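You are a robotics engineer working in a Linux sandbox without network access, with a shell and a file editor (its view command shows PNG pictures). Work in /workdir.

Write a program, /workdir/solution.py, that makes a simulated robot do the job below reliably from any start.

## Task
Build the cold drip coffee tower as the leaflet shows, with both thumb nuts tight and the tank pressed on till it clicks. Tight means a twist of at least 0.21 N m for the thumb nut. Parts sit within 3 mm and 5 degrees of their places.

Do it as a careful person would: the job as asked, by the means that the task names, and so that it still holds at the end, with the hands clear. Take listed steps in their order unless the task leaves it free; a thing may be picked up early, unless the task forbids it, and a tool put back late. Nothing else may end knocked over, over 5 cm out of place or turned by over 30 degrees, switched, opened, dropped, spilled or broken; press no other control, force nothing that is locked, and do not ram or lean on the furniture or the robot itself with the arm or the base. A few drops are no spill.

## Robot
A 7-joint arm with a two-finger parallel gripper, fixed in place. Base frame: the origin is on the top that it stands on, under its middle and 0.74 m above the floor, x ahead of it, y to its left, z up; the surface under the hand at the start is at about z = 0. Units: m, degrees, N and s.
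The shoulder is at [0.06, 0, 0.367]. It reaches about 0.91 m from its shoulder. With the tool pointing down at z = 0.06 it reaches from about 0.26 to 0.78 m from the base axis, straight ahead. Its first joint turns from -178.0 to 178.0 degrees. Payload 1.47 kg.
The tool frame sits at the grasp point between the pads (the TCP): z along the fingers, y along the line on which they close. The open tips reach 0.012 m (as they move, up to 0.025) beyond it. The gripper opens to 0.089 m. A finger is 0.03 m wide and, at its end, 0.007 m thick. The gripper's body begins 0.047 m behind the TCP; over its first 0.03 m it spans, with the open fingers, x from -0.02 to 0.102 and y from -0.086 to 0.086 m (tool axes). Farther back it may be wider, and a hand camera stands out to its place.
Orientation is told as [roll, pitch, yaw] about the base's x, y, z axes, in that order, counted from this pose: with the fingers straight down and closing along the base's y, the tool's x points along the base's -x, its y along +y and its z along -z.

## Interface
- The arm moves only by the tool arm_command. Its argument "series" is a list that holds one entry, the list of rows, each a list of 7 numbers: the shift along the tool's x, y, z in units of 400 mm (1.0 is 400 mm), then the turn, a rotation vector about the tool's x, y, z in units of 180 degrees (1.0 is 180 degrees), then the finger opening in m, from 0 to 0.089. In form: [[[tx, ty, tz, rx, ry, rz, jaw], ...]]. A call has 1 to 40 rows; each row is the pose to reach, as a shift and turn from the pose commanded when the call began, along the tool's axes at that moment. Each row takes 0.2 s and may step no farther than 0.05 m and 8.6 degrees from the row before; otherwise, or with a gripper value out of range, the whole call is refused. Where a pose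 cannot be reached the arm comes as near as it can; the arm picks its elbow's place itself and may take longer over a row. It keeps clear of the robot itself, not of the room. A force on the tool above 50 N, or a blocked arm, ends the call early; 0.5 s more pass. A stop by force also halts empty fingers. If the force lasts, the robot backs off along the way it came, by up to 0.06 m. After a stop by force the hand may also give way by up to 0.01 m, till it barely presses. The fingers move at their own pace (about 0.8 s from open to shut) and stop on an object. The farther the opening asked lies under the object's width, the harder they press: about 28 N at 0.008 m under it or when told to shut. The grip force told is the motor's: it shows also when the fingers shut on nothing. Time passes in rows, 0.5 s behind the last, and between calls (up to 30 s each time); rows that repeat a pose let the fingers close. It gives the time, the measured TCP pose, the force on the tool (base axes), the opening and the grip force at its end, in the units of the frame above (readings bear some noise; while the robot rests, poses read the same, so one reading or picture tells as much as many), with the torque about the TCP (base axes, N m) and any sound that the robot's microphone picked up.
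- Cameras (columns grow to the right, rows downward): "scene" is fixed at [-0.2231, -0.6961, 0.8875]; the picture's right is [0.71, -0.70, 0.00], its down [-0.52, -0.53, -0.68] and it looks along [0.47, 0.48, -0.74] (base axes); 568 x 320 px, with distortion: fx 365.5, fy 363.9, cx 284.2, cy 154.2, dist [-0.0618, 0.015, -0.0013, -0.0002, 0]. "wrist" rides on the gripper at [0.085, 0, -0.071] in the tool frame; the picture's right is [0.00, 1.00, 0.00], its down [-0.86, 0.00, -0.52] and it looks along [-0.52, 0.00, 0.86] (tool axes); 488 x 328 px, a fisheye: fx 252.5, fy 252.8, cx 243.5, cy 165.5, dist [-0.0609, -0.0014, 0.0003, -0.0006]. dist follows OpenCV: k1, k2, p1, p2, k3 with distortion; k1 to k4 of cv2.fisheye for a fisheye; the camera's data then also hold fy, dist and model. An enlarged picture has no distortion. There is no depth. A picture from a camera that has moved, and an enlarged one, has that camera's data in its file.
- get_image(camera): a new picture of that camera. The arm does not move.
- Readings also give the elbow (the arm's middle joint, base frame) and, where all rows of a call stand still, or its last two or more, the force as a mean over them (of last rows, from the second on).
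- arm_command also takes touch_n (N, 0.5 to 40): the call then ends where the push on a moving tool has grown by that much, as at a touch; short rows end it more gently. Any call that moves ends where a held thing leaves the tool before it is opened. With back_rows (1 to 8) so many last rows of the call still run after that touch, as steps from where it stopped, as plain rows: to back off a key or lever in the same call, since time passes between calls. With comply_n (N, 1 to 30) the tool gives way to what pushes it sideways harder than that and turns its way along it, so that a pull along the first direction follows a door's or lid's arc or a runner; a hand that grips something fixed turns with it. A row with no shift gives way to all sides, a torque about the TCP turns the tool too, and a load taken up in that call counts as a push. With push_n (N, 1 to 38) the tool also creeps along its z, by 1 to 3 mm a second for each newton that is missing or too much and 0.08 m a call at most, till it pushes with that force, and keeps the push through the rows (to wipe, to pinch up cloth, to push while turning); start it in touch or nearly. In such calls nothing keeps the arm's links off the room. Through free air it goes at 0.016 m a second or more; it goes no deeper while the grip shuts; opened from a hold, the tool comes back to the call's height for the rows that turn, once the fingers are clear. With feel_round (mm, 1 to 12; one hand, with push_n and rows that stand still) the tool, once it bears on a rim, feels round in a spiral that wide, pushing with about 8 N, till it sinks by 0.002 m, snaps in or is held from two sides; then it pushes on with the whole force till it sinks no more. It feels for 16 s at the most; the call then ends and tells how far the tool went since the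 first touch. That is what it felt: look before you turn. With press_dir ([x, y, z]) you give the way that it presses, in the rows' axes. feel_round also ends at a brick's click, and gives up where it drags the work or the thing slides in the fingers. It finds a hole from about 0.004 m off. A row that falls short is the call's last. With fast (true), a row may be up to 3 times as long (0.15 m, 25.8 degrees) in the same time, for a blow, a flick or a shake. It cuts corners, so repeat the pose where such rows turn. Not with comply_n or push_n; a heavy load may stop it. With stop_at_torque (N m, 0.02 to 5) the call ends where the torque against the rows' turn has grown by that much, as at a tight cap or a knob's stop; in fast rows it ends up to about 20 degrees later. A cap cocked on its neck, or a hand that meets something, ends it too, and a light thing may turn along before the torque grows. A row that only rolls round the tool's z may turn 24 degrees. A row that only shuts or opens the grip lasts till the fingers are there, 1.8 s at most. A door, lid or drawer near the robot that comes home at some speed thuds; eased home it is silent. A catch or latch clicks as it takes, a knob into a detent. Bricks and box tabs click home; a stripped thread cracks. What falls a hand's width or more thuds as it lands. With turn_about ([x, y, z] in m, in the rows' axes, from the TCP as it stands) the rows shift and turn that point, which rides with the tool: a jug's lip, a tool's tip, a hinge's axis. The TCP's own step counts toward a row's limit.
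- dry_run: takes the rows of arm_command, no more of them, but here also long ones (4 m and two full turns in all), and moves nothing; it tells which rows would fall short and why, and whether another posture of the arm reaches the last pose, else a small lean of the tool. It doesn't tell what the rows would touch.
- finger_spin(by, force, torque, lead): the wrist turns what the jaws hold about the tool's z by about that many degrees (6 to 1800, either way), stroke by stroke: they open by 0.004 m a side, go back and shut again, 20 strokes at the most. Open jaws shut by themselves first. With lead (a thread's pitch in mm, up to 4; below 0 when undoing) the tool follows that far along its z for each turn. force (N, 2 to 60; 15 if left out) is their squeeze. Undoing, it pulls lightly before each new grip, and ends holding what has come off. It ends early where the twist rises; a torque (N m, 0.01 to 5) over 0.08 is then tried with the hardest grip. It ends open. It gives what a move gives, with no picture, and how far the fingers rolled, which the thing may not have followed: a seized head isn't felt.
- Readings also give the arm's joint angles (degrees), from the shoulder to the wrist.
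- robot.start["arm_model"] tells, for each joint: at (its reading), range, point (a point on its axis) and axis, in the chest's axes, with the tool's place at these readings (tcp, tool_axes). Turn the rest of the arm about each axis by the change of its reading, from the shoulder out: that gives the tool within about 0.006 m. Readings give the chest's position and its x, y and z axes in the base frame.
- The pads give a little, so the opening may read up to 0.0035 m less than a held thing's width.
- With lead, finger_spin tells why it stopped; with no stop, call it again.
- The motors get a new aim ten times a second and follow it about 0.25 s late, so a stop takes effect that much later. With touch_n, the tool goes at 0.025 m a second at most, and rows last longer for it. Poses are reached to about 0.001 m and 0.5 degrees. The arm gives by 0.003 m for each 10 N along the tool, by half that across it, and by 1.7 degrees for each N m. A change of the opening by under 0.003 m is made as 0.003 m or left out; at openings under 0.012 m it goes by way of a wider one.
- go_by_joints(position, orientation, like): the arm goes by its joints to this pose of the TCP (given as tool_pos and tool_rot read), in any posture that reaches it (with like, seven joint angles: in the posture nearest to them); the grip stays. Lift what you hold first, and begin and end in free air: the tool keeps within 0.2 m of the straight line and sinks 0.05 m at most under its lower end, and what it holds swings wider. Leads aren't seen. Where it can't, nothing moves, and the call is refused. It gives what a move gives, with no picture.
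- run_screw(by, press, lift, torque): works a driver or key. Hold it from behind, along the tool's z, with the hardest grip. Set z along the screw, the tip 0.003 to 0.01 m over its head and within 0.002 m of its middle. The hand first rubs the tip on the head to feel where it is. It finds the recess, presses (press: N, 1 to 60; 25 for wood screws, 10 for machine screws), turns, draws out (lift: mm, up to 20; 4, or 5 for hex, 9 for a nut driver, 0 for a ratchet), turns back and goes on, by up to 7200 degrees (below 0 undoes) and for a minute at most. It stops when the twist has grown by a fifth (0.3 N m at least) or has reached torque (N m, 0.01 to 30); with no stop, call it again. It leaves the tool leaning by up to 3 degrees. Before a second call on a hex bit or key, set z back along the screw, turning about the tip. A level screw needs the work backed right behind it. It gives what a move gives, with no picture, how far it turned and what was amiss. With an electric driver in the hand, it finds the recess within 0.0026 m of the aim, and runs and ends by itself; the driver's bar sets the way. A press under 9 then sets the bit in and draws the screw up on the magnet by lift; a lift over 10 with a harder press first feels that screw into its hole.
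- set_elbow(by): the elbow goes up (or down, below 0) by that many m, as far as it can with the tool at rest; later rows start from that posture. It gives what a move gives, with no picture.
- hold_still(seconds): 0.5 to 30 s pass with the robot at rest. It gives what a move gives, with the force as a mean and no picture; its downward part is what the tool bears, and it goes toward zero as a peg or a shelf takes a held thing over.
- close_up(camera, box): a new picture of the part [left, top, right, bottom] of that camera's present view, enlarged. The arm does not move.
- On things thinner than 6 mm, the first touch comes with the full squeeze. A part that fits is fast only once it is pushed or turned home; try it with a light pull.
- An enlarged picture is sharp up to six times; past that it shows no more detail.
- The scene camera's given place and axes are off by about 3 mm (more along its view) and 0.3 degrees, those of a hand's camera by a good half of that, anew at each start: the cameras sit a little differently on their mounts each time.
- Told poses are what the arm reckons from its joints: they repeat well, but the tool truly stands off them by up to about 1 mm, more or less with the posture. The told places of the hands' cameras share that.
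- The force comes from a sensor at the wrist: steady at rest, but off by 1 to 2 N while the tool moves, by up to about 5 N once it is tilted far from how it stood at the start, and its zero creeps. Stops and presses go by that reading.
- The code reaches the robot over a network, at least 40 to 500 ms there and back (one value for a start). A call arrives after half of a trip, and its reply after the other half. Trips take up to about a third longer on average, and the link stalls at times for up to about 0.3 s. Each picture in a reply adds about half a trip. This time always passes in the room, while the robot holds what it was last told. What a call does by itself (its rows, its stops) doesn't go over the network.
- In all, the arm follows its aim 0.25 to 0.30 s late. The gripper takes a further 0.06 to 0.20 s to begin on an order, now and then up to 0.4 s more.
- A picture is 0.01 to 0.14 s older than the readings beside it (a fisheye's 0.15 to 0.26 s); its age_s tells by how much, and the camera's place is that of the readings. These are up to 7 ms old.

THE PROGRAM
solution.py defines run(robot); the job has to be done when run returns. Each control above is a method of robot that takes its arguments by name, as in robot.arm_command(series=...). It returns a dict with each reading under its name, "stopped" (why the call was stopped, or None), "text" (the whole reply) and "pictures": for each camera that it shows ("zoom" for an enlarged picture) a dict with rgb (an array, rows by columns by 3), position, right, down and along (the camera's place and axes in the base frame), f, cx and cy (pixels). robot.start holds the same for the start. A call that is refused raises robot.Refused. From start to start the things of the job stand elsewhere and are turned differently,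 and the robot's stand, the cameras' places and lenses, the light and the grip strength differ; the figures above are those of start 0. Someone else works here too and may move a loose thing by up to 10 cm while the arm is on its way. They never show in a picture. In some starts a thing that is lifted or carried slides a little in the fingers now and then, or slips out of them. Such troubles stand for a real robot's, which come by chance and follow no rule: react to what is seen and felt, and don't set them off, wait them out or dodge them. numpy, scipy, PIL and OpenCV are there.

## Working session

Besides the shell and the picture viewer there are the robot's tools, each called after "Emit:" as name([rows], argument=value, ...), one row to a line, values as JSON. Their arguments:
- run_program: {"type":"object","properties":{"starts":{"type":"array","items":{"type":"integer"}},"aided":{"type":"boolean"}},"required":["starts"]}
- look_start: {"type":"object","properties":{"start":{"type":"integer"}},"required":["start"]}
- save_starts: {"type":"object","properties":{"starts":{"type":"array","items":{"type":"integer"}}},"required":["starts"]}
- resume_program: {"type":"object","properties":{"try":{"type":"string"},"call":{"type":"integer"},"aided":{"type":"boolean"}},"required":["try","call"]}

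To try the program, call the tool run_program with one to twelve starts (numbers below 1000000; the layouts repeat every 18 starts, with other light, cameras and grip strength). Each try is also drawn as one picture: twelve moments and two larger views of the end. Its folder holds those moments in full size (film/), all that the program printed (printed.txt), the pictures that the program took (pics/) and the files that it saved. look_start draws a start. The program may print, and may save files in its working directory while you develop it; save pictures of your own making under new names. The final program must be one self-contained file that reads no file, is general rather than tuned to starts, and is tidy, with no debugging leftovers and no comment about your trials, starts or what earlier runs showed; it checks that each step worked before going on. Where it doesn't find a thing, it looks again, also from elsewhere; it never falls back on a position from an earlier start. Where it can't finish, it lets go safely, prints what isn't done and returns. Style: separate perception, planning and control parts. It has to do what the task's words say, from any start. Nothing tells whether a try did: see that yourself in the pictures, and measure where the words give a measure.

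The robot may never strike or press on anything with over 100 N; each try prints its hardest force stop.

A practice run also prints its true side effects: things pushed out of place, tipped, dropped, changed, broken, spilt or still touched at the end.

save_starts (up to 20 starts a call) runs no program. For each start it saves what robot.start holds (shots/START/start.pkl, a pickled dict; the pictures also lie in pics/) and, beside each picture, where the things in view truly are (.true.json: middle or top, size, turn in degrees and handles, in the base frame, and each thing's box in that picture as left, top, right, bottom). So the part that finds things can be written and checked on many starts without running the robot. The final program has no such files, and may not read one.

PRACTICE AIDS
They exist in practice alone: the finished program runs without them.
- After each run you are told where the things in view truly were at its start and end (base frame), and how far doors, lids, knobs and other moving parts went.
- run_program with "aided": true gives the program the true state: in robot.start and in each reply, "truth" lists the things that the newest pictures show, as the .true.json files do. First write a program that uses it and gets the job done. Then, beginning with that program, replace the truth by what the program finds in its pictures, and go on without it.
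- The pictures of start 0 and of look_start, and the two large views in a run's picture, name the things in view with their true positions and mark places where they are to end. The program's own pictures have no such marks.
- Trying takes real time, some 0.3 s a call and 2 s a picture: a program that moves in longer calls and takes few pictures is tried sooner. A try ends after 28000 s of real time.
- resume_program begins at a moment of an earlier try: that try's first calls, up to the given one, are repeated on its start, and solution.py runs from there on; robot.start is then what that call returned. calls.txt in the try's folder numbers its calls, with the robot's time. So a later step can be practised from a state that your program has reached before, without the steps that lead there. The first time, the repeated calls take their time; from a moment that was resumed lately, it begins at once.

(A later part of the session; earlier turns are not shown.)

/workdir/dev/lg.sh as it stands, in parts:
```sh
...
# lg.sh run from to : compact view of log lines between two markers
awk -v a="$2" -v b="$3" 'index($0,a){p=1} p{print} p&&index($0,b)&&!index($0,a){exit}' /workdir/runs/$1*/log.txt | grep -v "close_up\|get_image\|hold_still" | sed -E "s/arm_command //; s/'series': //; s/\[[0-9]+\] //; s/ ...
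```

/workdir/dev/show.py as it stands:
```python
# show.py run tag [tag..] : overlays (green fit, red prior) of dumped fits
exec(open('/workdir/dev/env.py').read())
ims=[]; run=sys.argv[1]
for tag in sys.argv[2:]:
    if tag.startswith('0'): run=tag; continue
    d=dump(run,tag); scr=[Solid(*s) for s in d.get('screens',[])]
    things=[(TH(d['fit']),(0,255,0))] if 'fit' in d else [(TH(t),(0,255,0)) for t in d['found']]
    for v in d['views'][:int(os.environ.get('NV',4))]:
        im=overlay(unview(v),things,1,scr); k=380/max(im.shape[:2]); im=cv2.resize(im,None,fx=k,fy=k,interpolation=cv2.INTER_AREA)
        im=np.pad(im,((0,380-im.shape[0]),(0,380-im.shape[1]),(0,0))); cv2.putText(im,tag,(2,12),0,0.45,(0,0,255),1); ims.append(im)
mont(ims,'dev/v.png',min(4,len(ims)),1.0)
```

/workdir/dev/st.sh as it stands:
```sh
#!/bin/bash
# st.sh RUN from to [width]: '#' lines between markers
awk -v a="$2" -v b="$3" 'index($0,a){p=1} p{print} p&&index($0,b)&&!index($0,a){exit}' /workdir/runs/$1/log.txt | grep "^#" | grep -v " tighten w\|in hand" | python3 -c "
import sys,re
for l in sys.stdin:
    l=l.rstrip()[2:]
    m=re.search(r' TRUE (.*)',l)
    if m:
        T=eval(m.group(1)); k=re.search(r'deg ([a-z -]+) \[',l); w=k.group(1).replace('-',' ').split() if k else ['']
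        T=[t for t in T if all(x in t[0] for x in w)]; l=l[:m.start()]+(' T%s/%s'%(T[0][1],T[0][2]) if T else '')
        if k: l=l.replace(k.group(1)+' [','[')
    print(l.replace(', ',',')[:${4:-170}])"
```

Emit:
run_program(starts=[144,145,146,147,148,149,151,152,153,155,157,160], aided=true)

```text
start 144: the program ran to its end; ended at 2327 s after 1329 calls; force stops 0; side effects: none; picture: runs/027_start144/film.png
truly, at the start (base frame, m): drip tower base middle [0.288, -0.136, 0.122], turned 6.0 degrees; long sleeve middle [0.433, 0.217, 0.063], turned -90.0 degrees; short sleeve middle [0.226, 0.234, 0.038], turned 131.0 degrees; rod collar middle [0.31, 0.28, 0.004], turned 12.0 degrees; long sleeve middle [0.433, 0.147, 0.063], turned -90.0 degrees; short sleeve middle [0.326, 0.072, 0.038], turned -84.0 degrees; rod collar middle [0.39, 0.209, 0.014], turned 26.0 degrees; wide hole shelf middle [0.174, 0.05, 0.025], turned -96.0 degrees; small hole shelf middle [0.261, 0.041, 0.025], turned -96.0 degrees; small carafe middle [0.261, -0.36, 0.037], turned 158.0 degrees; grounds cup middle [0.306, -0.65, 0.033], turned -175.0 degrees; stem filter middle [0.263, -0.515, 0.038], turned 104.0 degrees; drip valve middle [0.155, -0.29, 0.02], turned -180.0 degrees; tank lid middle [0.106, -0.38, 0.015], turned 102.0 degrees; thumb nut middle [0.523, 0.137, 0.008], turned -123.0 degrees; thumb nut middle [0.344, -0.026, 0.009], turned -122.0 degrees
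truly, at the end (base frame, m): drip tower base middle [0.289, -0.133, 0.122], turned 6.0 degrees; long sleeve middle [0.359, -0.126, 0.074], turned -167.0 degrees; short sleeve middle [0.358, -0.126, 0.174], turned 74.0 degrees; rod collar middle [0.22, -0.14, 0.226], turned -41.0 degrees; long sleeve middle [0.22, -0.14, 0.074], turned -106.0 degrees; short sleeve middle [0.22, -0.14, 0.174], turned -169.0 degrees; rod collar middle [0.359, -0.126, 0.226], turned -13.0 degrees; wide hole shelf middle [0.289, -0.133, 0.132], turned 6.0 degrees; small hole shelf middle [0.288, -0.133, 0.217], turned -174.0 degrees; small carafe middle [0.289, -0.133, 0.059], turned -166.0 degrees; grounds cup middle [0.289, -0.133, 0.142], turned -124.0 degrees; stem filter middle [0.289, -0.133, 0.151], turned 155.0 degrees; drip valve middle [0.289, -0.134, 0.222], turned -129.0 degrees; tank lid middle [0.29, -0.133, 0.321], turned 168.0 degrees; thumb nut middle [0.219, -0.14, 0.237], turned -178.0 degrees; thumb nut middle [0.359, -0.126, 0.237], turned -45.0 degrees
Trying again: the long sleeve is not on its seat.
Trying again: the long sleeve does not go onto its seat.
Trying again: the collar is not where it was.
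The tower is built.

start 145: the program ran to its end; ended at 1857 s after 1014 calls; force stops 0; side effects: none; picture: runs/027_start145/film.png
truly, at the start (base frame, m): drip tower base middle [0.268, -0.253, 0.122], turned -88.0 degrees; long sleeve middle [0.418, 0.098, 0.063], turned -90.0 degrees; short sleeve middle [0.497, 0.067, 0.038], turned -150.0 degrees; rod collar middle [0.384, 0.19, 0.004], turned 113.0 degrees; long sleeve middle [0.417, 0.028, 0.063], turned -90.0 degrees; short sleeve middle [0.403, -0.016, 0.048], turned -65.0 degrees; rod collar middle [0.546, -0.075, 0.004], turned -88.0 degrees; wide hole shelf middle [0.183, 0.011, 0.025], turned -97.0 degrees; small hole shelf middle [0.27, 0.0, 0.025], turned -97.0 degrees; small carafe middle [0.033, -0.344, 0.037], turned 152.0 degrees; grounds cup middle [0.405, -0.412, 0.033], turned 94.0 degrees; stem filter middle [0.216, -0.513, 0.038], turned 172.0 degrees; drip valve middle [0.217, -0.619, 0.02], turned 151.0 degrees; tank lid middle [0.278, -0.716, 0.015], turned -158.0 degrees; thumb nut middle [0.418, -0.319, 0.008], turned -134.0 degrees; thumb nut middle [0.37, 0.102, 0.018], turned 132.0 degrees
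truly, at the end (base frame, m): drip tower base middle [0.269, -0.252, 0.122], turned -87.0 degrees; long sleeve middle [0.266, -0.182, 0.074], turned -126.0 degrees; short sleeve middle [0.266, -0.181, 0.174], turned 145.0 degrees; rod collar middle [0.272, -0.321, 0.226], turned 10.0 degrees; long sleeve middle [0.272, -0.322, 0.074], turned -141.0 degrees; short sleeve middle [0.272, -0.322, 0.174], turned -94.0 degrees; rod collar middle [0.265, -0.181, 0.226], turned 109.0 degrees; wide hole shelf middle [0.269, -0.252, 0.132], turned -87.0 degrees; small hole shelf middle [0.269, -0.251, 0.217], turned 92.0 degrees; small carafe middle [0.269, -0.252, 0.059], turned -176.0 degrees; grounds cup middle [0.268, -0.251, 0.142], turned 82.0 degrees; stem filter middle [0.267, -0.251, 0.151], turned -171.0 degrees; drip valve middle [0.268, -0.251, 0.222], turned -177.0 degrees; tank lid middle [0.268, -0.251, 0.321], turned -6.0 degrees; thumb nut middle [0.272, -0.322, 0.237], turned -178.0 degrees; thumb nut middle [0.266, -0.182, 0.237], turned 86.0 degrees
The tower is built.

start 146: the program ran to its end; ended at 2594 s after 1190 calls; force stops 0; side effects: none; picture: runs/027_start146/film.png
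truly, at the start (base frame, m): drip tower base middle [0.276, -0.115, 0.122], turned -128.0 degrees; long sleeve middle [0.672, 0.059, 0.063], turned -135.0 degrees; short sleeve middle [0.601, 0.059, 0.048], turned 78.0 degrees; rod collar middle [0.559, 0.125, 0.004], turned -97.0 degrees; long sleeve middle [0.622, 0.01, 0.063], turned -135.0 degrees; short sleeve middle [0.589, -0.123, 0.01], turned -136.0 degrees; rod collar middle [0.496, 0.268, 0.004], turned -65.0 degrees; wide hole shelf middle [0.332, 0.139, 0.025], turned -115.0 degrees; small hole shelf middle [0.412, 0.102, 0.025], turned -115.0 degrees; small carafe middle [0.15, -0.502, 0.037], turned 49.0 degrees; grounds cup middle [0.395, -0.182, 0.033], turned 84.0 degrees; stem filter middle [-0.104, -0.351, 0.038], turned 149.0 degrees; drip valve middle [0.059, -0.269, 0.02], turned 91.0 degrees; tank lid middle [0.083, -0.36, 0.015], turned 75.0 degrees; thumb nut middle [0.718, -0.085, 0.008], turned -27.0 degrees; thumb nut middle [0.654, 0.167, 0.008], turned 171.0 degrees
truly, at the end (base frame, m): drip tower base middle [0.275, -0.115, 0.122], turned -128.0 degrees; long sleeve middle [0.319, -0.06, 0.074], turned -61.0 degrees; short sleeve middle [0.232, -0.17, 0.174], turned 7.0 degrees; rod collar middle [0.233, -0.17, 0.226], turned -150.0 degrees; long sleeve middle [0.232, -0.17, 0.074], turned -106.0 degrees; short sleeve middle [0.319, -0.06, 0.174], turned -93.0 degrees; rod collar middle [0.318, -0.06, 0.226], turned -160.0 degrees; wide hole shelf middle [0.276, -0.115, 0.132], turned -128.0 degrees; small hole shelf middle [0.275, -0.115, 0.217], turned -128.0 degrees; small carafe middle [0.276, -0.114, 0.059], turned 146.0 degrees; grounds cup middle [0.276, -0.116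, 0.142], turned 120.0 degrees; drip valve middle [0.276, -0.116, 0.222], turned 172.0 degrees; tank lid middle [0.277, -0.116, 0.321], turned 142.0 degrees; thumb nut middle [0.232, -0.17, 0.237], turned -68.0 degrees; thumb nut middle [0.318, -0.06, 0.237], turned 127.0 degrees; water tank middle [0.276, -0.116, 0.273], turned -9.0 degrees
Trying again: the small-hole shelf does not go onto its seat.
Trying again: the collar is not on its seat.
Trying again: the collar is not where it was.
The tower is built.

start 147: the program ran to its end; ended at 2014 s after 1053 calls; force stops 1, the hardest at 50 N; side effects: none; picture: runs/027_start147/film.png
truly, at the start (base frame, m): drip tower base middle [0.298, -0.111, 0.122], turned -84.0 degrees; long sleeve middle [0.433, 0.317, 0.063], turned -90.0 degrees; short sleeve middle [0.455, 0.062, 0.038], turned -85.0 degrees; rod collar middle [0.514, 0.179, 0.004], turned 65.0 degrees; long sleeve middle [0.433, 0.247, 0.063], turned -90.0 degrees; short sleeve middle [0.266, 0.344, 0.038], turned 34.0 degrees; rod collar middle [0.31, 0.211, 0.004], turned 65.0 degrees; small hole shelf middle [0.246, 0.178, 0.025], turned -92.0 degrees; small carafe middle [0.176, -0.195, 0.037], turned 19.0 degrees; grounds cup middle [0.007, -0.384, 0.033], turned -12.0 degrees; stem filter middle [0.082, -0.297, 0.038], turned -139.0 degrees; drip valve middle [0.42, -0.108, 0.02], turned -25.0 degrees; tank lid middle [0.381, -0.375, 0.015], turned 138.0 degrees; thumb nut middle [0.404, 0.023, 0.008], turned -85.0 degrees; water tank middle [0.288, -0.321, 0.028], turned 83.0 degrees; parts board middle [0.4, 0.212, 0.013], turned -90.0 degrees
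truly, at the end (base frame, m): drip tower base middle [0.296, -0.111, 0.122], turned -84.0 degrees; long sleeve middle [0.289, -0.041, 0.074], turned -128.0 degrees; short sleeve middle [0.304, -0.181, 0.174], turned -123.0 degrees; rod collar middle [0.304, -0.181, 0.226], turned 13.0 degrees; long sleeve middle [0.304, -0.181, 0.074], turned -91.0 degrees; short sleeve middle [0.288, -0.042, 0.174], turned -16.0 degrees; rod collar middle [0.288, -0.041, 0.226], turned 63.0 degrees; wide hole shelf middle [0.296, -0.111, 0.132], turned -83.0 degrees; small hole shelf middle [0.296, -0.11, 0.217], turned 96.0 degrees; small carafe middle [0.296, -0.111, 0.059], turned 25.0 degrees; grounds cup middle [0.295, -0.11, 0.142], turned 39.0 degrees; stem filter middle [0.295, -0.111, 0.151], turned -88.0 degrees; drip valve middle [0.297, -0.11, 0.222], turned -35.0 degrees; tank lid middle [0.297, -0.111, 0.321], turned 160.0 degrees; thumb nut middle [0.304, -0.18, 0.237], turned -110.0 degrees; thumb nut middle [0.288, -0.041, 0.237], turned -101.0 degrees
Trying again: the wide-hole shelf is not held so that it can be put in its place.
Trying again: the wide-hole shelf is not where it was.
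Trying again: the lid has slid in the fingers.
The tower is built.

start 148: the program ran to its end; ended at 1641 s after 1017 calls; force stops 0; side effects: none; picture: runs/027_start148/film.png
truly, at the start (base frame, m): drip tower base middle [0.249, -0.276, 0.122], turned -87.0 degrees; long sleeve middle [0.465, 0.154, 0.063], turned -104.0 degrees; short sleeve middle [0.373, -0.232, 0.038], turned 152.0 degrees; rod collar middle [0.544, 0.059, 0.004], turned -161.0 degrees; long sleeve middle [0.448, 0.086, 0.063], turned -104.0 degrees; short sleeve middle [0.392, -0.418, 0.038], turned -67.0 degrees; rod collar middle [0.418, -0.234, 0.004], turned 171.0 degrees; wide hole shelf middle [0.17, 0.002, 0.025], turned -83.0 degrees; small hole shelf middle [0.257, 0.012, 0.025], turned -83.0 degrees; small carafe middle [0.271, -0.565, 0.037], turned 87.0 degrees; grounds cup middle [0.162, -0.592, 0.033], turned -115.0 degrees; stem filter middle [0.148, -0.299, 0.038], turned -28.0 degrees; drip valve middle [0.312, -0.457, 0.02], turned -114.0 degrees; tank lid middle [0.445, -0.635, 0.015], turned 117.0 degrees; thumb nut middle [0.422, -0.111, 0.008], turned 89.0 degrees; thumb nut middle [0.393, 0.154, 0.018], turned 93.0 degrees
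truly, at the end (base frame, m): drip tower base middle [0.248, -0.276, 0.122], turned -86.0 degrees; long sleeve middle [0.245, -0.206, 0.074], turned -145.0 degrees; short sleeve middle [0.244, -0.206, 0.174], turned 110.0 degrees; long sleeve middle [0.253, -0.346, 0.074], turned -131.0 degrees; short sleeve middle [0.253, -0.346, 0.174], turned -108.0 degrees; wide hole shelf middle [0.249, -0.277, 0.132], turned -86.0 degrees; small hole shelf middle [0.249, -0.277, 0.217], turned -86.0 degrees; small carafe middle [0.248, -0.276, 0.059], turned 106.0 degrees; grounds cup middle [0.249, -0.277, 0.142], turned -96.0 degrees; drip valve middle [0.249, -0.277, 0.222], turned -110.0 degrees; tank lid middle [0.25, -0.277, 0.321], turned -104.0 degrees; thumb nut middle [0.253, -0.346, 0.237], turned 77.0 degrees; thumb nut middle [0.244, -0.206, 0.237], turned 19.0 degrees; water tank middle [0.249, -0.277, 0.273], turned -162.0 degrees
The tower is built.

start 149: the program ran to its end; ended at 1916 s after 1034 calls; force stops 0; side effects: none; picture: runs/027_start149/film.png
truly, at the start (base frame, m): drip tower base middle [0.27, -0.159, 0.122], turned -104.0 degrees; long sleeve middle [0.419, 0.279, 0.063], turned -88.0 degrees; short sleeve middle [0.347, -0.007, 0.038], turned -119.0 degrees; rod collar middle [0.433, 0.355, 0.004], turned -101.0 degrees; long sleeve middle [0.422, 0.209, 0.063], turned -88.0 degrees; rod collar middle [0.363, 0.292, 0.014], turned -48.0 degrees; wide hole shelf middle [0.17, 0.092, 0.025], turned -75.0 degrees; small hole shelf middle [0.255, 0.115, 0.025], turned -75.0 degrees; small carafe middle [0.42, -0.273, 0.037], turned -174.0 degrees; grounds cup middle [0.09, -0.247, 0.033], turned 4.0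 degrees; stem filter middle [0.061, -0.419, 0.038], turned -17.0 degrees; drip valve middle [0.319, -0.35, 0.02], turned -82.0 degrees; tank lid middle [0.259, -0.572, 0.015], turned -156.0 degrees; thumb nut middle [0.407, -0.007, 0.008], turned -65.0 degrees; thumb nut middle [0.203, 0.279, 0.008], turned -171.0 degrees; water tank middle [0.321, -0.461, 0.028], turned 162.0 degrees
truly, at the end (base frame, m): drip tower base middle [0.269, -0.159, 0.122], turned -104.0 degrees; long sleeve middle [0.286, -0.091, 0.074], turned -134.0 degrees; short sleeve middle [0.253, -0.227, 0.174], turned -141.0 degrees; rod collar middle [0.253, -0.227, 0.226], turned -170.0 degrees; long sleeve middle [0.253, -0.227, 0.074], turned -130.0 degrees; short sleeve middle [0.286, -0.091, 0.174], turned -38.0 degrees; rod collar middle [0.286, -0.091, 0.226], turned -92.0 degrees; wide hole shelf middle [0.27, -0.159, 0.132], turned -104.0 degrees; small hole shelf middle [0.27, -0.159, 0.217], turned 76.0 degrees; small carafe middle [0.269, -0.159, 0.059], turned 142.0 degrees; grounds cup middle [0.27, -0.16, 0.142], turned 21.0 degrees; drip valve middle [0.27, -0.159, 0.222], turned -66.0 degrees; tank lid middle [0.271, -0.16, 0.321], turned -124.0 degrees; thumb nut middle [0.253, -0.227, 0.237], turned -121.0 degrees; thumb nut middle [0.286, -0.091, 0.237], turned 102.0 degrees; water tank middle [0.27, -0.159, 0.273], turned -44.0 degrees
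Trying again: the long sleeve is not on its seat.
Trying again: the collar is not on its seat.
The tower is built.

start 151: the program ran to its end; ended at 1706 s after 1060 calls; force stops 0; side effects: none; picture: runs/027_start151/film.png
truly, at the start (base frame, m): drip tower base middle [0.413, -0.117, 0.122], turned 24.0 degrees; long sleeve middle [0.742, 0.13, 0.063], turned -135.0 degrees; short sleeve middle [0.684, -0.056, 0.038], turned 151.0 degrees; rod collar middle [0.55, 0.181, 0.004], turned -121.0 degrees; long sleeve middle [0.693, 0.081, 0.063], turned -135.0 degrees; short sleeve middle [0.542, 0.045, 0.048], turned 65.0 degrees; rod collar middle [0.844, 0.072, 0.004], turned 172.0 degrees; wide hole shelf middle [0.325, 0.185, 0.025], turned -119.0 degrees; small hole shelf middle [0.402, 0.142, 0.025], turned -119.0 degrees; small carafe middle [0.067, -0.192, 0.037], turned 155.0 degrees; grounds cup middle [0.224, 0.004, 0.033], turned 143.0 degrees; stem filter middle [0.169, 0.107, 0.038], turned -57.0 degrees; drip valve middle [0.001, -0.281, 0.02], turned -179.0 degrees; tank lid middle [0.187, -0.263, 0.015], turned -165.0 degrees; thumb nut middle [0.721, -0.016, 0.008], turned 154.0 degrees; thumb nut middle [0.672, 0.139, 0.018], turned -14.0 degrees
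truly, at the end (base frame, m): drip tower base middle [0.414, -0.118, 0.122], turned 24.0 degrees; long sleeve middle [0.479, -0.089, 0.074], turned 151.0 degrees; short sleeve middle [0.351, -0.146, 0.174], turned 107.0 degrees; rod collar middle [0.351, -0.146, 0.226], turned -157.0 degrees; long sleeve middle [0.351, -0.146, 0.074], turned -103.0 degrees; short sleeve middle [0.479, -0.089, 0.174], turned 46.0 degrees; rod collar middle [0.478, -0.09, 0.226], turned -9.0 degrees; wide hole shelf middle [0.415, -0.118, 0.132], turned 24.0 degrees; small hole shelf middle [0.415, -0.118, 0.217], turned -156.0 degrees; small carafe middle [0.415, -0.117, 0.059], turned 138.0 degrees; grounds cup middle [0.416, -0.118, 0.142], turned 167.0 degrees; stem filter middle [0.417, -0.118, 0.151], turned -64.0 degrees; drip valve middle [0.415, -0.118, 0.222], turned -88.0 degrees; tank lid middle [0.416, -0.118, 0.321], turned -126.0 degrees; thumb nut middle [0.35, -0.146, 0.237], turned 116.0 degrees; thumb nut middle [0.478, -0.089, 0.237], turned -84.0 degrees
Trying again: the base is not where it was.
Trying again: the short sleeve has slid in the fingers.
The tower is built.

start 152: the program ran to its end; ended at 1736 s after 1038 calls; force stops 0; side effects: none; picture: runs/027_start152/film.png
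truly, at the start (base frame, m): drip tower base middle [0.28, 0.039, 0.122], turned -83.0 degrees; long sleeve middle [0.428, 0.394, 0.063], turned -100.0 degrees; short sleeve middle [0.407, 0.491, 0.038], turned -123.0 degrees; rod collar middle [0.588, 0.395, 0.004], turned -136.0 degrees; long sleeve middle [0.416, 0.325, 0.063], turned -100.0 degrees; short sleeve middle [0.53, 0.356, 0.038], turned -161.0 degrees; rod collar middle [0.47, 0.507, 0.004], turned -4.0 degrees; wide hole shelf middle [0.12, 0.285, 0.025], turned -75.0 degrees; small hole shelf middle [0.205, 0.307, 0.025], turned -75.0 degrees; grounds cup middle [0.416, -0.076, 0.033], turned 107.0 degrees; stem filter middle [0.219, -0.138, 0.038], turned 71.0 degrees; drip valve middle [0.355, -0.186, 0.02], turned 93.0 degrees; thumb nut middle [0.23, 0.477, 0.008], turned 165.0 degrees; thumb nut middle [0.401, 0.091, 0.008], turned -132.0 degrees; water tank middle [0.294, -0.34, 0.028], turned 158.0 degrees; parts board middle [0.378, 0.296, 0.013], turned -100.0 degrees
truly, at the end (base frame, m): drip tower base middle [0.28, 0.039, 0.122], turned -83.0 degrees; long sleeve middle [0.289, -0.031, 0.074], turned -91.0 degrees; short sleeve middle [0.272, 0.108, 0.174], turned -113.0 degrees; rod collar middle [0.29, -0.031, 0.226], turned -159.0 degrees; long sleeve middle [0.272, 0.108, 0.074], turned -139.0 degrees; short sleeve middle [0.289, -0.031, 0.174], turned 172.0 degrees; rod collar middle [0.271, 0.108, 0.226], turned 19.0 degrees; wide hole shelf middle [0.281, 0.038, 0.132], turned -83.0 degrees; small hole shelf middle [0.281, 0.039, 0.217], turned -83.0 degrees; small carafe middle [0.28, 0.038, 0.059], turned -54.0 degrees; grounds cup middle [0.282, 0.038, 0.142],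 turned 159.0 degrees; drip valve middle [0.281, 0.039, 0.222], turned 156.0 degrees; tank lid middle [0.282, 0.04, 0.321], turned 87.0 degrees; thumb nut middle [0.289, -0.031, 0.237], turned 96.0 degrees; thumb nut middle [0.271, 0.108, 0.237], turned -69.0 degrees; water tank middle [0.281, 0.039, 0.273], turned -7.0 degrees
The tower is built.

start 153: the program ran to its end; ended at 5697 s after 3390 calls; force stops 0; side effects: none; picture: runs/027_start153/film.png
truly, at the start (base frame, m): drip tower base middle [0.257, -0.187, 0.122], turned 132.0 degrees; long sleeve middle [0.633, 0.01, 0.063], turned -132.0 degrees; short sleeve middle [0.403, -0.136, 0.038], turned -8.0 degrees; rod collar middle [0.634, 0.086, 0.004], turned 118.0 degrees; long sleeve middle [0.586, -0.042, 0.063], turned -132.0 degrees; short sleeve middle [0.782, 0.019, 0.038], turned 171.0 degrees; rod collar middle [0.628, -0.143, 0.004], turned -96.0 degrees; wide hole shelf middle [0.32, 0.164, 0.025], turned -168.0 degrees; small hole shelf middle [0.338, 0.078, 0.025], turned -168.0 degrees; small carafe middle [0.095, -0.262, 0.037], turned -79.0 degrees; grounds cup middle [0.021, -0.521, 0.033], turned -77.0 degrees; stem filter middle [0.108, -0.458, 0.038], turned 67.0 degrees; drip valve middle [0.354, -0.086, 0.02], turned -175.0 degrees; tank lid middle [-0.121, -0.24, 0.015], turned 55.0 degrees; thumb nut middle [0.592, 0.206, 0.008], turned 163.0 degrees; thumb nut middle [0.42, -0.198, 0.008], turned -167.0 degrees
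truly, at the end (base frame, m): drip tower base middle [0.234, -0.38, 0.122], turned 72.0 degrees; long sleeve middle [0.255, -0.314, 0.074], turned 98.0 degrees; short sleeve middle [0.213, -0.447, 0.174], turned -52.0 degrees; rod collar middle [0.634, 0.086, 0.004], turned 118.0 degrees; long sleeve middle [0.212, -0.446, 0.074], turned 148.0 degrees; short sleeve middle [0.255, -0.313, 0.174], turned -100.0 degrees; rod collar middle [0.628, -0.143, 0.004], turned -96.0 degrees; wide hole shelf middle [0.234, -0.38, 0.132], turned -108.0 degrees; small hole shelf middle [0.233, -0.381, 0.233], turned 72.0 degrees; small carafe middle [0.234, -0.38, 0.059], turned -79.0 degrees; grounds cup middle [0.234, -0.38, 0.142], turned -68.0 degrees; drip valve middle [0.354, -0.086, 0.02], turned -175.0 degrees; tank lid middle [-0.121, -0.24, 0.015], turned 55.0 degrees; thumb nut middle [0.592, 0.206, 0.008], turned 163.0 degrees; thumb nut middle [0.42, -0.198, 0.008], turned -167.0 degrees; water tank middle [0.034, -0.685, 0.028], turned 74.0 degrees
Trying again: the grounds cup has slid in the fingers.
Trying again: the base is not where it was.
Trying again: the arm was stopped: the held thing left the tool; the commanded pose is now the measured one.
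Trying again: the small-hole shelf is not to be found.
Trying again: the small-hole shelf is not to be found.
Trying again: the small-hole shelf is not to be found.
Trying again: the small-hole shelf is not to be found.
Trying again: the small-hole shelf is not to be found.
Trying again: the small-hole shelf is not to be found.
Trying again: the small-hole shelf is not to be found.
Trying again: the small-hole shelf is not to be found.
Trying again: the small-hole shelf is not to be found.
Trying again: the small-hole shelf is not to be found.
Trying again: the small-hole shelf is not to be found.
Trying again: the small-hole shelf is not to be found.
Trying again: the small-hole shelf is not to be found.
Trying again: the small-hole shelf is not to be found.
Trying again: the small-hole shelf is not to be found.
Trying again: the small-hole shelf is not to be found.
Trying again: the small-hole shelf is not to be found.
Trying again: the small-hole shelf is not to be found.
Trying again: the small-hole shelf is not to be found.
Trying again: the small-hole shelf is not to be found.
Trying again: the small-hole shelf is not to be found.
Trying again: the small-hole shelf is not to be found.
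Stopped: the small-hole shelf could not be built in. Not built in: small-hole shelf, collar, collar, thumb nut, thumb nut, drip valve, tank, lid.

start 155: the program ran to its end; ended at 1898 s after 1045 calls; force stops 0; side effects: none; picture: runs/027_start155/film.png
truly, at the start (base frame, m): drip tower base middle [0.14, -0.231, 0.122], turned 138.0 degrees; long sleeve middle [0.601, -0.011, 0.063], turned -135.0 degrees; short sleeve middle [0.324, -0.112, 0.038], turned -26.0 degrees; rod collar middle [0.64, -0.17, 0.004], turned -167.0 degrees; long sleeve middle [0.552, -0.061, 0.063], turned -135.0 degrees; short sleeve middle [0.542, 0.12, 0.038], turned 90.0 degrees; rod collar middle [0.483, 0.131, 0.004], turned 48.0 degrees; wide hole shelf middle [0.327, 0.118, 0.025], turned -163.0 degrees; small hole shelf middle [0.352, 0.034, 0.025], turned -163.0 degrees; small carafe middle [0.15, -0.607, 0.037], turned 70.0 degrees; grounds cup middle [-0.124, -0.525, 0.033], turned 38.0 degrees; stem filter middle [-0.017, -0.361, 0.038], turned -56.0 degrees; drip valve middle [0.098, -0.405, 0.02], turned 138.0 degrees; tank lid middle [0.0, -0.537, 0.015], turned 121.0 degrees; thumb nut middle [0.559, -0.149, 0.008], turned -73.0 degrees; thumb nut middle [0.491, -0.134, 0.018], turned 87.0 degrees
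truly, at the end (base frame, m): drip tower base middle [0.142, -0.23, 0.122], turned 138.0 degrees; long sleeve middle [0.091, -0.183, 0.074], turned -162.0 degrees; short sleeve middle [0.195, -0.277, 0.174], turned -82.0 degrees; long sleeve middle [0.194, -0.277, 0.074], turned -139.0 degrees; short sleeve middle [0.09, -0.183, 0.174], turned 12.0 degrees; wide hole shelf middle [0.143, -0.229, 0.132], turned 138.0 degrees; small hole shelf middle [0.143, -0.23, 0.217], turned 138.0 degrees; small carafe middle [0.142, -0.229, 0.059], turned 163.0 degrees; grounds cup middle [0.143, -0.229, 0.142], turned 86.0 degrees; drip valve middle [0.143, -0.23, 0.222], turned 157.0 degrees; tank lid middle [0.144, -0.23, 0.321], turned 140.0 degrees; thumb nut middle [0.09, -0.183, 0.237], turned -158.0 degrees; thumb nut middle [0.194, -0.276, 0.237], turned -75.0 degrees; water tank middle [0.143, -0.23, 0.273], turned -147.0 degrees; leaflet middle [0.403, -0.412, 0.133], turned -137.0 degrees
Trying again: the wide-hole shelf is not where it was.
Trying again: the thumb nut is not on its seat.
The tower is built.

start 157: the program ran to its end; ended at 1982 s after 1064 calls; force stops 0; side effects: none; picture: runs/027_start157/film.png
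truly, at the start (base frame, m): drip tower base middle [0.26, -0.065, 0.122], turned -102.0 degrees; long sleeve middle [0.433, 0.317, 0.063], turned -90.0 degrees; short sleeve middle [0.13, 0.3, 0.038], turned -69.0 degrees; rod collar middle [0.189, 0.304, 0.004], turned -157.0 degrees; long sleeve middle [0.433, 0.247, 0.063], turned -90.0 degrees; short sleeve middle [0.414, 0.382, 0.038], turned 12.0 degrees; rod collar middle [0.551, 0.175, 0.004], turned 65.0 degrees; wide hole shelf middle [0.164, 0.168, 0.025], turned -86.0 degrees; small hole shelf middle [0.252, 0.175, 0.025], turned -86.0 degrees; small carafe middle [0.38, -0.12, 0.037], turned 85.0 degrees; grounds cup middle [0.216, -0.331, 0.033], turned 170.0 degrees; stem filter middle [0.447, -0.367, 0.038], turned -66.0 degrees; drip valve middle [0.062, -0.357, 0.02], turned 34.0 degrees; tank lid middle [0.394, -0.275, 0.015], turned -46.0 degrees; thumb nut middle [0.375, -0.039, 0.008], turned 148.0 degrees; thumb nut middle [0.442, 0.007, 0.008], turned -119.0 degrees
truly, at the end (base frame, m): drip tower base middle [0.255, -0.066, 0.122], turned -103.0 degrees; long sleeve middle [0.271, 0.003, 0.074], turned -118.0 degrees; short sleeve middle [0.272, 0.003, 0.174], turned 172.0 degrees; rod collar middle [0.27, 0.002, 0.226], turned 99.0 degrees; long sleeve middle [0.239, -0.134, 0.074], turned -112.0 degrees; short sleeve middle [0.239, -0.134, 0.174], turned -78.0 degrees; rod collar middle [0.239, -0.134, 0.226], turned -38.0 degrees; wide hole shelf middle [0.255, -0.065, 0.132], turned 77.0 degrees; small hole shelf middle [0.255, -0.065, 0.217], turned 76.0 degrees; small carafe middle [0.255, -0.065, 0.059], turned 27.0 degrees; grounds cup middle [0.255, -0.064, 0.142],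 turned -174.0 degrees; drip valve middle [0.255, -0.065, 0.222], turned 80.0 degrees; tank lid middle [0.255, -0.064, 0.321], turned -15.0 degrees; thumb nut middle [0.271, 0.002, 0.237], turned -51.0 degrees; thumb nut middle [0.239, -0.134, 0.237], turned 124.0 degrees; water tank middle [0.255, -0.065, 0.273], turned 77.0 degrees
Trying again: the wide-hole shelf is not held so that it can be put in its place.
Trying again: the wide-hole shelf is not where it was.
The tower is built.

start 160: the program ran to its end; ended at 1949 s after 1125 calls; force stops 0; side effects: none; picture: runs/027_start160/film.png
truly, at the start (base frame, m): drip tower base middle [0.343, 0.17, 0.122], turned 5.0 degrees; long sleeve middle [0.427, 0.589, 0.063], turned -92.0 degrees; short sleeve middle [0.286, 0.386, 0.01], turned 84.0 degrees; rod collar middle [0.492, 0.647, 0.004], turned 143.0 degrees; long sleeve middle [0.425, 0.519, 0.063], turned -92.0 degrees; short sleeve middle [0.467, 0.463, 0.038], turned -120.0 degrees; rod collar middle [0.199, 0.498, 0.004], turned 155.0 degrees; wide hole shelf middle [0.077, 0.364, 0.025], turned -113.0 degrees; small hole shelf middle [0.158, 0.33, 0.025], turned -113.0 degrees; small carafe middle [0.187, 0.103, 0.037], turned 22.0 degrees; grounds cup middle [0.389, 0.046, 0.033], turned -160.0 degrees; stem filter middle [0.2, -0.237, 0.038], turned -117.0 degrees; drip valve middle [0.416, 0.315, 0.02], turned 102.0 degrees; tank lid middle [0.419, -0.195, 0.015], turned 61.0 degrees; thumb nut middle [0.332, 0.596, 0.013], turned -71.0 degrees; thumb nut middle [0.518, 0.482, 0.008], turned 96.0 degrees
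truly, at the end (base frame, m): drip tower base middle [0.343, 0.171, 0.122], turned 5.0 degrees; long sleeve middle [0.412, 0.178, 0.074], turned 48.0 degrees; short sleeve middle [0.413, 0.178, 0.174], turned 74.0 degrees; long sleeve middle [0.273, 0.165, 0.074], turned 42.0 degrees; short sleeve middle [0.273, 0.165, 0.174], turned -136.0 degrees; wide hole shelf middle [0.342, 0.171, 0.132], turned 5.0 degrees; small hole shelf middle [0.343, 0.171, 0.217], turned -175.0 degrees; small carafe middle [0.342, 0.171, 0.059], turned 57.0 degrees; grounds cup middle [0.343, 0.172, 0.142], turned -139.0 degrees; drip valve middle [0.342, 0.171, 0.222], turned 94.0 degrees; tank lid middle [0.342, 0.172, 0.321], turned 126.0 degrees; thumb nut middle [0.412, 0.177, 0.237], turned -73.0 degrees; thumb nut middle [0.273, 0.164, 0.237], turned 53.0 degrees; water tank middle [0.342, 0.171, 0.273], turned -70.0 degrees; leaflet middle [0.574, 0.178, 0.133], turned -88.0 degrees
The tower is built.
```

```bash
cd /workdir
dev/st.sh 027_start153 "=== STEP 8" "=== STEP 9" 170 2>/dev/null | head -24; n=$(grep -n "RECOVER TowerShifted" runs/027_start153/log.txt | head -1 | cut -d: -f1); sed -n "$((n-14)),$((n+8))p" runs/027_start153/log.txt | grep -v "^#\|close_up\|hold_still" | sed -E "s/'position'.*'like': //; s/\.0([],])/\1/g; s/, /,/g" | cut -c1-300
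```

```text
=== STEP 8 small-hole shelf call 567
move 0.1s small-hole shelf [338.2,77.0,25.0] t0.0 y11.8 hold 0 room 60.0 spot None
d174 _sight w1.37 ev0.90 len0.76 d [0.4,0.4,-0.2] 0.0deg [338.6,77.4,24.8] t0.0 y-168.2  T[0.338,0.078,0.025]/0
d175 _sight w1.34 ev0.88 len0.78 d [-0.2,0.7,-0.7] 0.3deg [338.0,77.7,24.3] t0.0 y-167.9  T[0.338,0.078,0.025]/0
d176 _gripped w1.30 ev0.90 len0.72 d [1.0,0.7,-0.0] 0.2deg [339.2,77.5,25.0] t0.0 y-168.2  T[0.338,0.077,0.025]/0
d177 _fit_slid w1.34 ev0.93 len0.74 d [-0.7,-0.2,-0.6] 0.3deg [338.5,77.3,24.4] t0.3 y-168.2  T[0.338,0.077,0.025]/0
d178 _fit_held w1.39 ev0.95 len0.74 d [-0.4,-0.1,-0.0] 0.0deg [337.9,77.2,145.4] t0.1 y-168.2  T[0.338,0.077,0.145]/0
d179 _fit_slid w1.41 ev0.96 len0.72 d [-0.6,-0.2,-0.7] 0.3deg [337.7,77.1,144.7] t0.3 y-168.2  T[0.338,0.077,0.145]/0
d180 _fit_held w1.41 ev0.97 len0.74 d [0.0,-0.0,0.0] 0.0deg [337.7,77.1,144.8] t0.3 y-168.2  T[0.338,0.077,0.145]/0
d181 _sight_seat w1.21 ev0.78 len0.55 d [-0.3,-0.6,-0.1] 0.8deg [255.9,-188.3,121.3] t0.0 y133.5  T[0.257,-0.187,0.122]/0
d182 _sight_seat w1.24 ev0.82 len0.08 d [-0.1,-0.0,0.3] 0.0deg [255.8,-188.4,121.7] t0.0 y133.5 
d183 _fit_held w1.21 ev0.84 len0.73 d [0.0,-0.1,-0.0] 0.0deg [284.8,-161.3,277.6] t0.1 y132.8  T[0.284,-0.16,0.277]/0
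d184 _fit_slid w1.25 ev0.89 len0.75 d [-0.9,0.8,-0.8] 0.1deg [283.9,-160.4,276.8] t0.1 y132.9  T[0.284,-0.16,0.277]/0
d185 _fit_held w1.27 ev0.91 len0.74 d [-0.2,0.2,-0.0] 0.1deg [284.1,-160.6,277.0] t0.3 y132.9  T[0.284,-0.16,0.277]/0
thread True -11.6 [ 3.3 -1.4 -0.8] [-0.05 -0.19  0.12]
insert False [1.2,-1.8,17.3]
d186 _sight_seat REJECT ev0.16 len0.55 d [0.0,0.0,0.0] 0.0deg base [255.8,-188.4,121.4] t0.0 y133.5
d187 _sight_seat REJECT ev0.11 len0.08 d [0.0,0.0,0.0] 0.0deg rods [255.8,-188.4,121.4] t0.0 y133.5
RECOVER TowerShifted the base is not where it was
!! travel Trouble the arm was stopped: the held thing left the tool; the commanded pose is now the measured one
!! _recover Trouble the arm was stopped: the held thing left the tool; the commanded pose is now the measured one
RECOVER Trouble the arm was stopped: the held thing left the tool; the commanded pose is now the measured one
guess 1.7s 2 False small-hole shelf [266.9,-413.4,5.0] t0.0 y72.0 d188
d189 identify 3.2s [267.0,-413.0,5.0]
608 [1449] arm_command {'series': '2 rows->[0.2,-0.1,-43.8,-0,0,-0,46]'} 987.6 [0.2536,-0.1877,0.295] [0,0,133.6] [-0.3,-0.5,-13.7] [0,-0.08,0.03] 0.0581 26.7 [-19.1,-43,-22.5,155.9,-16.7,65.8,17.4] 
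609 [1456] go_by_joints {[-17.001,-43.355,-24.169,155.762,-17.934,65.993,19.548]} 989.6 [0.2553,-0.1873,0.2952] [0.1,-0.3,133.2] [0.3,-0.2,-14.9] [0.01,-0.05,0.01] 0.0581 26.9 [-18.1,-42.6,-23.1,155.4,-17,66.1,18.5] 
610 [1461] arm_command {'series': '2 rows->[-0,40,0,0,-0,-0,46]'} 991.1 [0.226,-0.2143,0.2944] [-0.1,-0.2,132.8] [0.4,0,-15.4] [0.07,-0.1,0.02] 0.0581 26.6 [-21.7,-44.2,-27.4,155.3,-20.3,66.9,13.4] 
615 [1478] arm_command {'series': '3 rows->[0,-80,-0,0,-0,-0,46]'} 995.2 [0.2845,-0.1594,0.2946] [-0.1,-0.1,132.8] [0.1,-0.2,-15.5] [0,0,-0.01] 0.0581 26.1 [-15,-40.4,-18.6,155.2,-13.1,64.3,23.5] 
620 [1512] go_by_joints {[-19.1,-43,-22.5,155.9,-16.7,65.8,17.4]} 1001.0 [0.2536,-0.1877,0.2947] [-0.2,0,133.6] [0.1,-0.1,-15.1] [0,-0.08,0.03] 0.0581 27.1 [-18.8,-43.2,-23,155.9,-16.8,65.8,17.5] 
621 [1524] go_by_joints {[-51.157,-7.316,-11.5,133.495,-8.451,53.07,53.782]} 1002.9 [0.2402,-0.3691,0.2896] [2.7,4.3,72.7] [0,-0.1,-0.4] [0.01,0.01,0.01] 0.0463 0.1 [-48.1,-9.6,-13.1,133.8,-8.7,54.8,51.4] stopped: the held thing left the tool; the commanded pose is now the measured one
623 [1527] arm_command {'series': '1 rows->[-0,0,0,-0,0,0,68]'} 1006.4 [0.2404,-0.3676,0.2882] [2.8,4.2,72.8] [0.1,-0.2,0.1] [0.03,-0.01,0.01] 0.0684 0.0 [-48,-9.7,-13.1,134.2,-8.8,54.7,51.4] mean force: [0.07,-0.08,-0.04]
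624 [1528] arm_command {'series': '2 rows->[3.3,2.1,-44.5,-0,0,0,68]'} 1007.7 [0.2394,-0.3677,0.3326] [2.7,4.3,72.8] [0.1,-0.2,-0.3] [0.03,-0.02,0.01] 0.0684 0.1 [-47.8,-12.7,-12.8,129.4,-8.8,62.4,51.1] 
```

```bash
cd /workdir; n=$(grep -n "RECOVER TowerShifted" runs/027_start153/log.txt | head -1 | cut -d: -f1); sed -n "$((n-36)),$((n-13))p" runs/027_start153/log.txt | grep -v "^# d\|close_up\|hold_still" | sed -E "s/arm_command //; s/'series': //; s/'position'.*'like': //; s/\.0([],])/\1/g; s/, /,/g; s/ \[[-0-9.,]{30,}\]//; s/the force on the tool changed.*/TOUCH/" | cut -c1-220; grep -h "^# thread" runs/02[67]*/log.txt | cut -c3-70 | paste - - | head -30
```

```text
# in hand [1.1,-0.5,21.7] [0.001,-0,-1]
599 [1406] {'2 rows->[0.2,40.8,-0.3,0,-0,-0.8,46]'} 973.5 [0.2538,-0.1877,0.2953] [0,0.2,133.6] [0.3,-0.1,-0.2] [0.02,0.02,0.01] 0.0581 27.0 
600 [1408] {'1 rows->[-0,0,24.1,0,-0,-0,46]','touch_n': 4} 975.3 [0.2542,-0.1884,0.2707] [0.1,0.2,133.6] [-0.1,0,-0.1] [0.01,-0.04,0.01] 0.0581 26.7 
601 [1412] {'9 rows->[-0,0,12,0,-0,-0,46]','touch_n': 4} 977.5 [0.2551,-0.1883,0.2646] [0,0.1,133.8] [1.8,-0.1,-1.2] [0.03,-0.05,0.1] 0.0581 26.6 stopped in row 7: TOUCH
602 [1418] {'4 rows->[-0,0,5.7,0,-0,-0,46]','touch_n': 8} 979.2 [0.255,-0.1885,0.2607] [-0.1,0.2,133.8] [3.2,0.2,2.1] [0.07,-0.07,0.11] 0.0581 27.1 
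603 [1423] {'3 rows->[-0,0,3,0,-0,-0,46]','touch_n': 6} 980.6 [0.2551,-0.1886,0.2583] [-0.1,0.2,133.8] [2.5,0.5,2.9] [0.09,-0.1,0.13] 0.0581 27.0 
604 [1429] {'4 rows->[-0,0,5.4,-0,0,-0,46]','touch_n': 6} 982.3 [0.2558,-0.189,0.2538] [-0.1,0.4,133.7] [2.8,-1.7,4.2] [0.05,-0.08,0.08] 0.0581 27.0 
605 [1434] {'3 rows->[-0,0,3,-0,0,-0,46]','touch_n': 6} 983.7 [0.2557,-0.1893,0.2533] [-0.1,0.4,133.8] [3.6,-1.5,-1] [-0.03,-0.17,0.13] 0.0581 27.1 stopped in row 3: TOUCH
# thread True -11.6 [ 3.3 -1.4 -0.8] [-0.05 -0.19  0.12]
606 [1439] {'1 rows->[-0,0,11,-0,0,-0,46]','touch_n': 6} 985.0 [0.2559,-0.1894,0.2522] [0,0.3,133.7] [4.4,-2,-3] [-0.02,-0.15,0.05] 0.0581 27.3 stopped in row 1: TOUCH
607 [1444] {'1 rows->[-0,0,10.3,-0,0,-0,46]','touch_n': 10} 986.4 [0.2559,-0.1896,0.2512] [0,0.3,133.6] [4.5,-2.3,-2.5] [0.01,-0.1,0.02] 0.0581 27.4 stopped in row 1: TOUCH
# insert False [1.2,-1.8,17.3]
608 [1449] {'2 rows->[0.2,-0.1,-43.8,-0,0,-0,46]'} 987.6 [0.2536,-0.1877,0.295] [0,0,133.6] [-0.3,-0.5,-13.7] [0,-0.08,0.03] 0.0581 26.7 
609 [1456] go_by_joints {[-17.001,-43.355,-24.169,155.762,-17.934,65.993,19.548]} 989.6 [0.2553,-0.1873,0.2952] [0.1,-0.3,133.2] [0.3,-0.2,-14.9] [0.01,-0.05,0.01] 0.0581 26.9 
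thread True -14.9 [0.  0.3 0.1] [-0.04 -0.01  0.01]	thread True -14.7 [-0.3  0.2 -0.2] [-0.02 -0.05  0.  ]
thread True -14.6 [-0.2  0.2 -0.1] [-0.04 -0.05  0.  ]	thread True -14.6 [ 0.  -0.1  0. ] [ 0.02 -0.02  0.  ]
thread True -14.6 [-0.2 -0.1  0.3] [ 0.01 -0.04  0.  ]	thread True -14.4 [-0.1 -0.3  0.5] [ 0.05 -0.01 -0.01]
thread True -15.6 [-0.6  0.   0.1] [-0.02 -0.09  0.  ]	thread True -14.9 [0.3 0.2 0. ] [-0.05  0.05  0.01]
thread True -15.2 [0.4 0.3 0.2] [-0.05  0.05  0.  ]	thread False -14.0 [-4.1  1.1  1.8] [0.09 0.08 0.12]
thread True -14.9 [ 0.  -0.9  0.1] [0.07 0.03 0.01]	thread True -15.4 [0.1 0.1 0.1] [-0.03  0.02  0.01]
thread True -14.4 [ 0.1 -0.1 -0.3] [-0.01  0.01  0.01]	thread True -15.3 [ 0.4 -0.2  0. ] [0.02 0.08 0.  ]
thread True -15.2 [0.3 0.3 0.6] [-0.06  0.03 -0.01]	thread True -14.6 [ 0.5 -0.3 -0.1] [0.04 0.07 0.01]
thread True -15.3 [-0.1  0.1 -0.3] [-0.01  0.    0.01]	thread True -15.3 [-0.4 -0.2  0.3] [ 0.03 -0.07  0.  ]
thread True -14.8 [ 0.  -0.3  0.4] [0.05 0.01 0.  ]	thread True -14.8 [-0.1 -0.1 -0.1] [0.03 0.   0.01]
thread True -14.8 [-0.1  0.1 -0.2] [-0.01 -0.01  0.01]	thread True -15.0 [-0.1  0.3  0.2] [-0.03  0.   -0.02]
thread True -14.8 [-0.1 -0.2  0.7] [ 0.05 -0.01 -0.01]	thread True -14.8 [ 0.3  0.  -0.2] [ 0.    0.02 -0.01]
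thread True -15.3 [ 0.3 -0.3 -0.3] [0.06 0.04 0.01]	thread True -15.8 [0.1 0.  0.3] [0.01 0.01 0.  ]
thread True -14.6 [-0.2 -2.6  0.5] [-0.06  0.03 -0.04]	thread True -14.7 [-0.2  0.   0. ] [ 0.   -0.03  0.  ]
thread True -14.7 [-0.1 -0.1 -0.2] [ 0.01 -0.01  0.  ]	thread True -14.7 [ 0.2 -0.1  0.1] [0.01 0.03 0.01]
thread True -14.9 [ 0.3 -0.1  0.1] [0.02 0.04 0.  ]	thread True -14.3 [-0.1  0.   0.3] [ 0.03  0.04 -0.01]
thread True -15.2 [-0.2  0.   0. ] [ 0.   -0.03  0.01]	thread True -14.7 [ 0.  -0.3 -0.1] [0.02 0.   0.01]
thread True -15.0 [0.  0.1 0. ] [-0.01 -0.01  0.01]	thread True -15.2 [ 0.2 -0.5  0.4] [ 0.07  0.04 -0.01]
thread True -14.7 [ 0.5 -0.5  0.4] [ 0.06  0.   -0.02]	thread True -14.6 [-0.1  0.2 -0.1] [-0.03 -0.03  0.  ]
thread True -14.3 [ 0.2 -2.3  0.4] [-0.02  0.05 -0.1 ]	thread True -14.9 [0.2 0.  0. ] [-0.02  0.05  0.  ]
thread True -14.9 [ 0.1  0.1 -0.2] [0.   0.02 0.  ]	thread True -14.5 [-0.4  0.  -0.3] [-0.03 -0.03 -0.02]
thread True -14.9 [0.1 0.1 0.3] [-0.03  0.01  0.  ]	thread True -11.6 [ 3.3 -1.4 -0.8] [-0.05 -0.19  0.12]
thread True -15.3 [0.1 0.  0. ] [0.01 0.01 0.01]	thread True -14.4 [0.3 0.  0.5] [-0.01  0.03  0.  ]
thread True -14.2 [ 0.   0.  -0.3] [-0.02  0.02  0.01]	thread True -14.8 [-0.1  0.2  0.4] [-0.03  0.01  0.  ]
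thread True -14.6 [ 0.  -0.1  0.2] [ 0.02 -0.01  0.01]	thread True -14.9 [-0.1  0.  -0.2] [-0.01 -0.01  0.  ]
thread True -15.2 [0. 0. 0.] [0.01 0.   0.01]	
```

```bash
cd /workdir; export OMP_NUM_THREADS=1 OPENBLAS_NUM_THREADS=1; NV=4 python3 dev/show.py 027_start153 d181 d182 d186; for r in runs/027_*; do echo -n "${r: -3}: "; grep "_sight_seat.* base " $r/log.txt | grep -v "len0\.[01]" | sed -E 's/.*len([0-9.]+) .* y(-?[0-9.]+).*/\2/' | tr '\n' ' '; echo; done
```

```text
144: 6.1 6.1 6.0 6.1 6.2 6.0 6.1 6.0 5.6 
145: 92.0 92.0 92.1 92.0 92.0 92.0 92.1 92.0 91.8 
146: 51.5 51.3 51.4 51.5 51.5 51.5 51.5 51.5 51.5 51.4 51.5 51.4 
147: 95.9 95.9 95.8 95.8 96.0 95.9 95.9 95.9 95.6 
148: 93.5 93.3 93.6 93.6 93.6 93.6 93.7 93.6 93.4 
149: 76.5 76.5 76.5 76.5 76.6 76.6 76.6 76.6 76.7 
151: 24.9 24.8 24.9 24.8 24.8 25.0 25.0 25.0 25.0 24.3 
152: 97.2 97.2 97.1 97.2 97.2 97.2 97.2 97.1 97.1 
153: 132.7 132.7 132.7 132.9 133.5 133.5 
155: 137.7 137.9 138.0 137.9 138.1 137.8 138.0 137.8 138.9 
157: 78.6 78.5 78.8 78.5 78.6 78.6 78.6 78.7 76.2 
160: 5.4 5.4 5.4 5.4 5.4 5.3 5.3 5.2 5.3 5.1 
```

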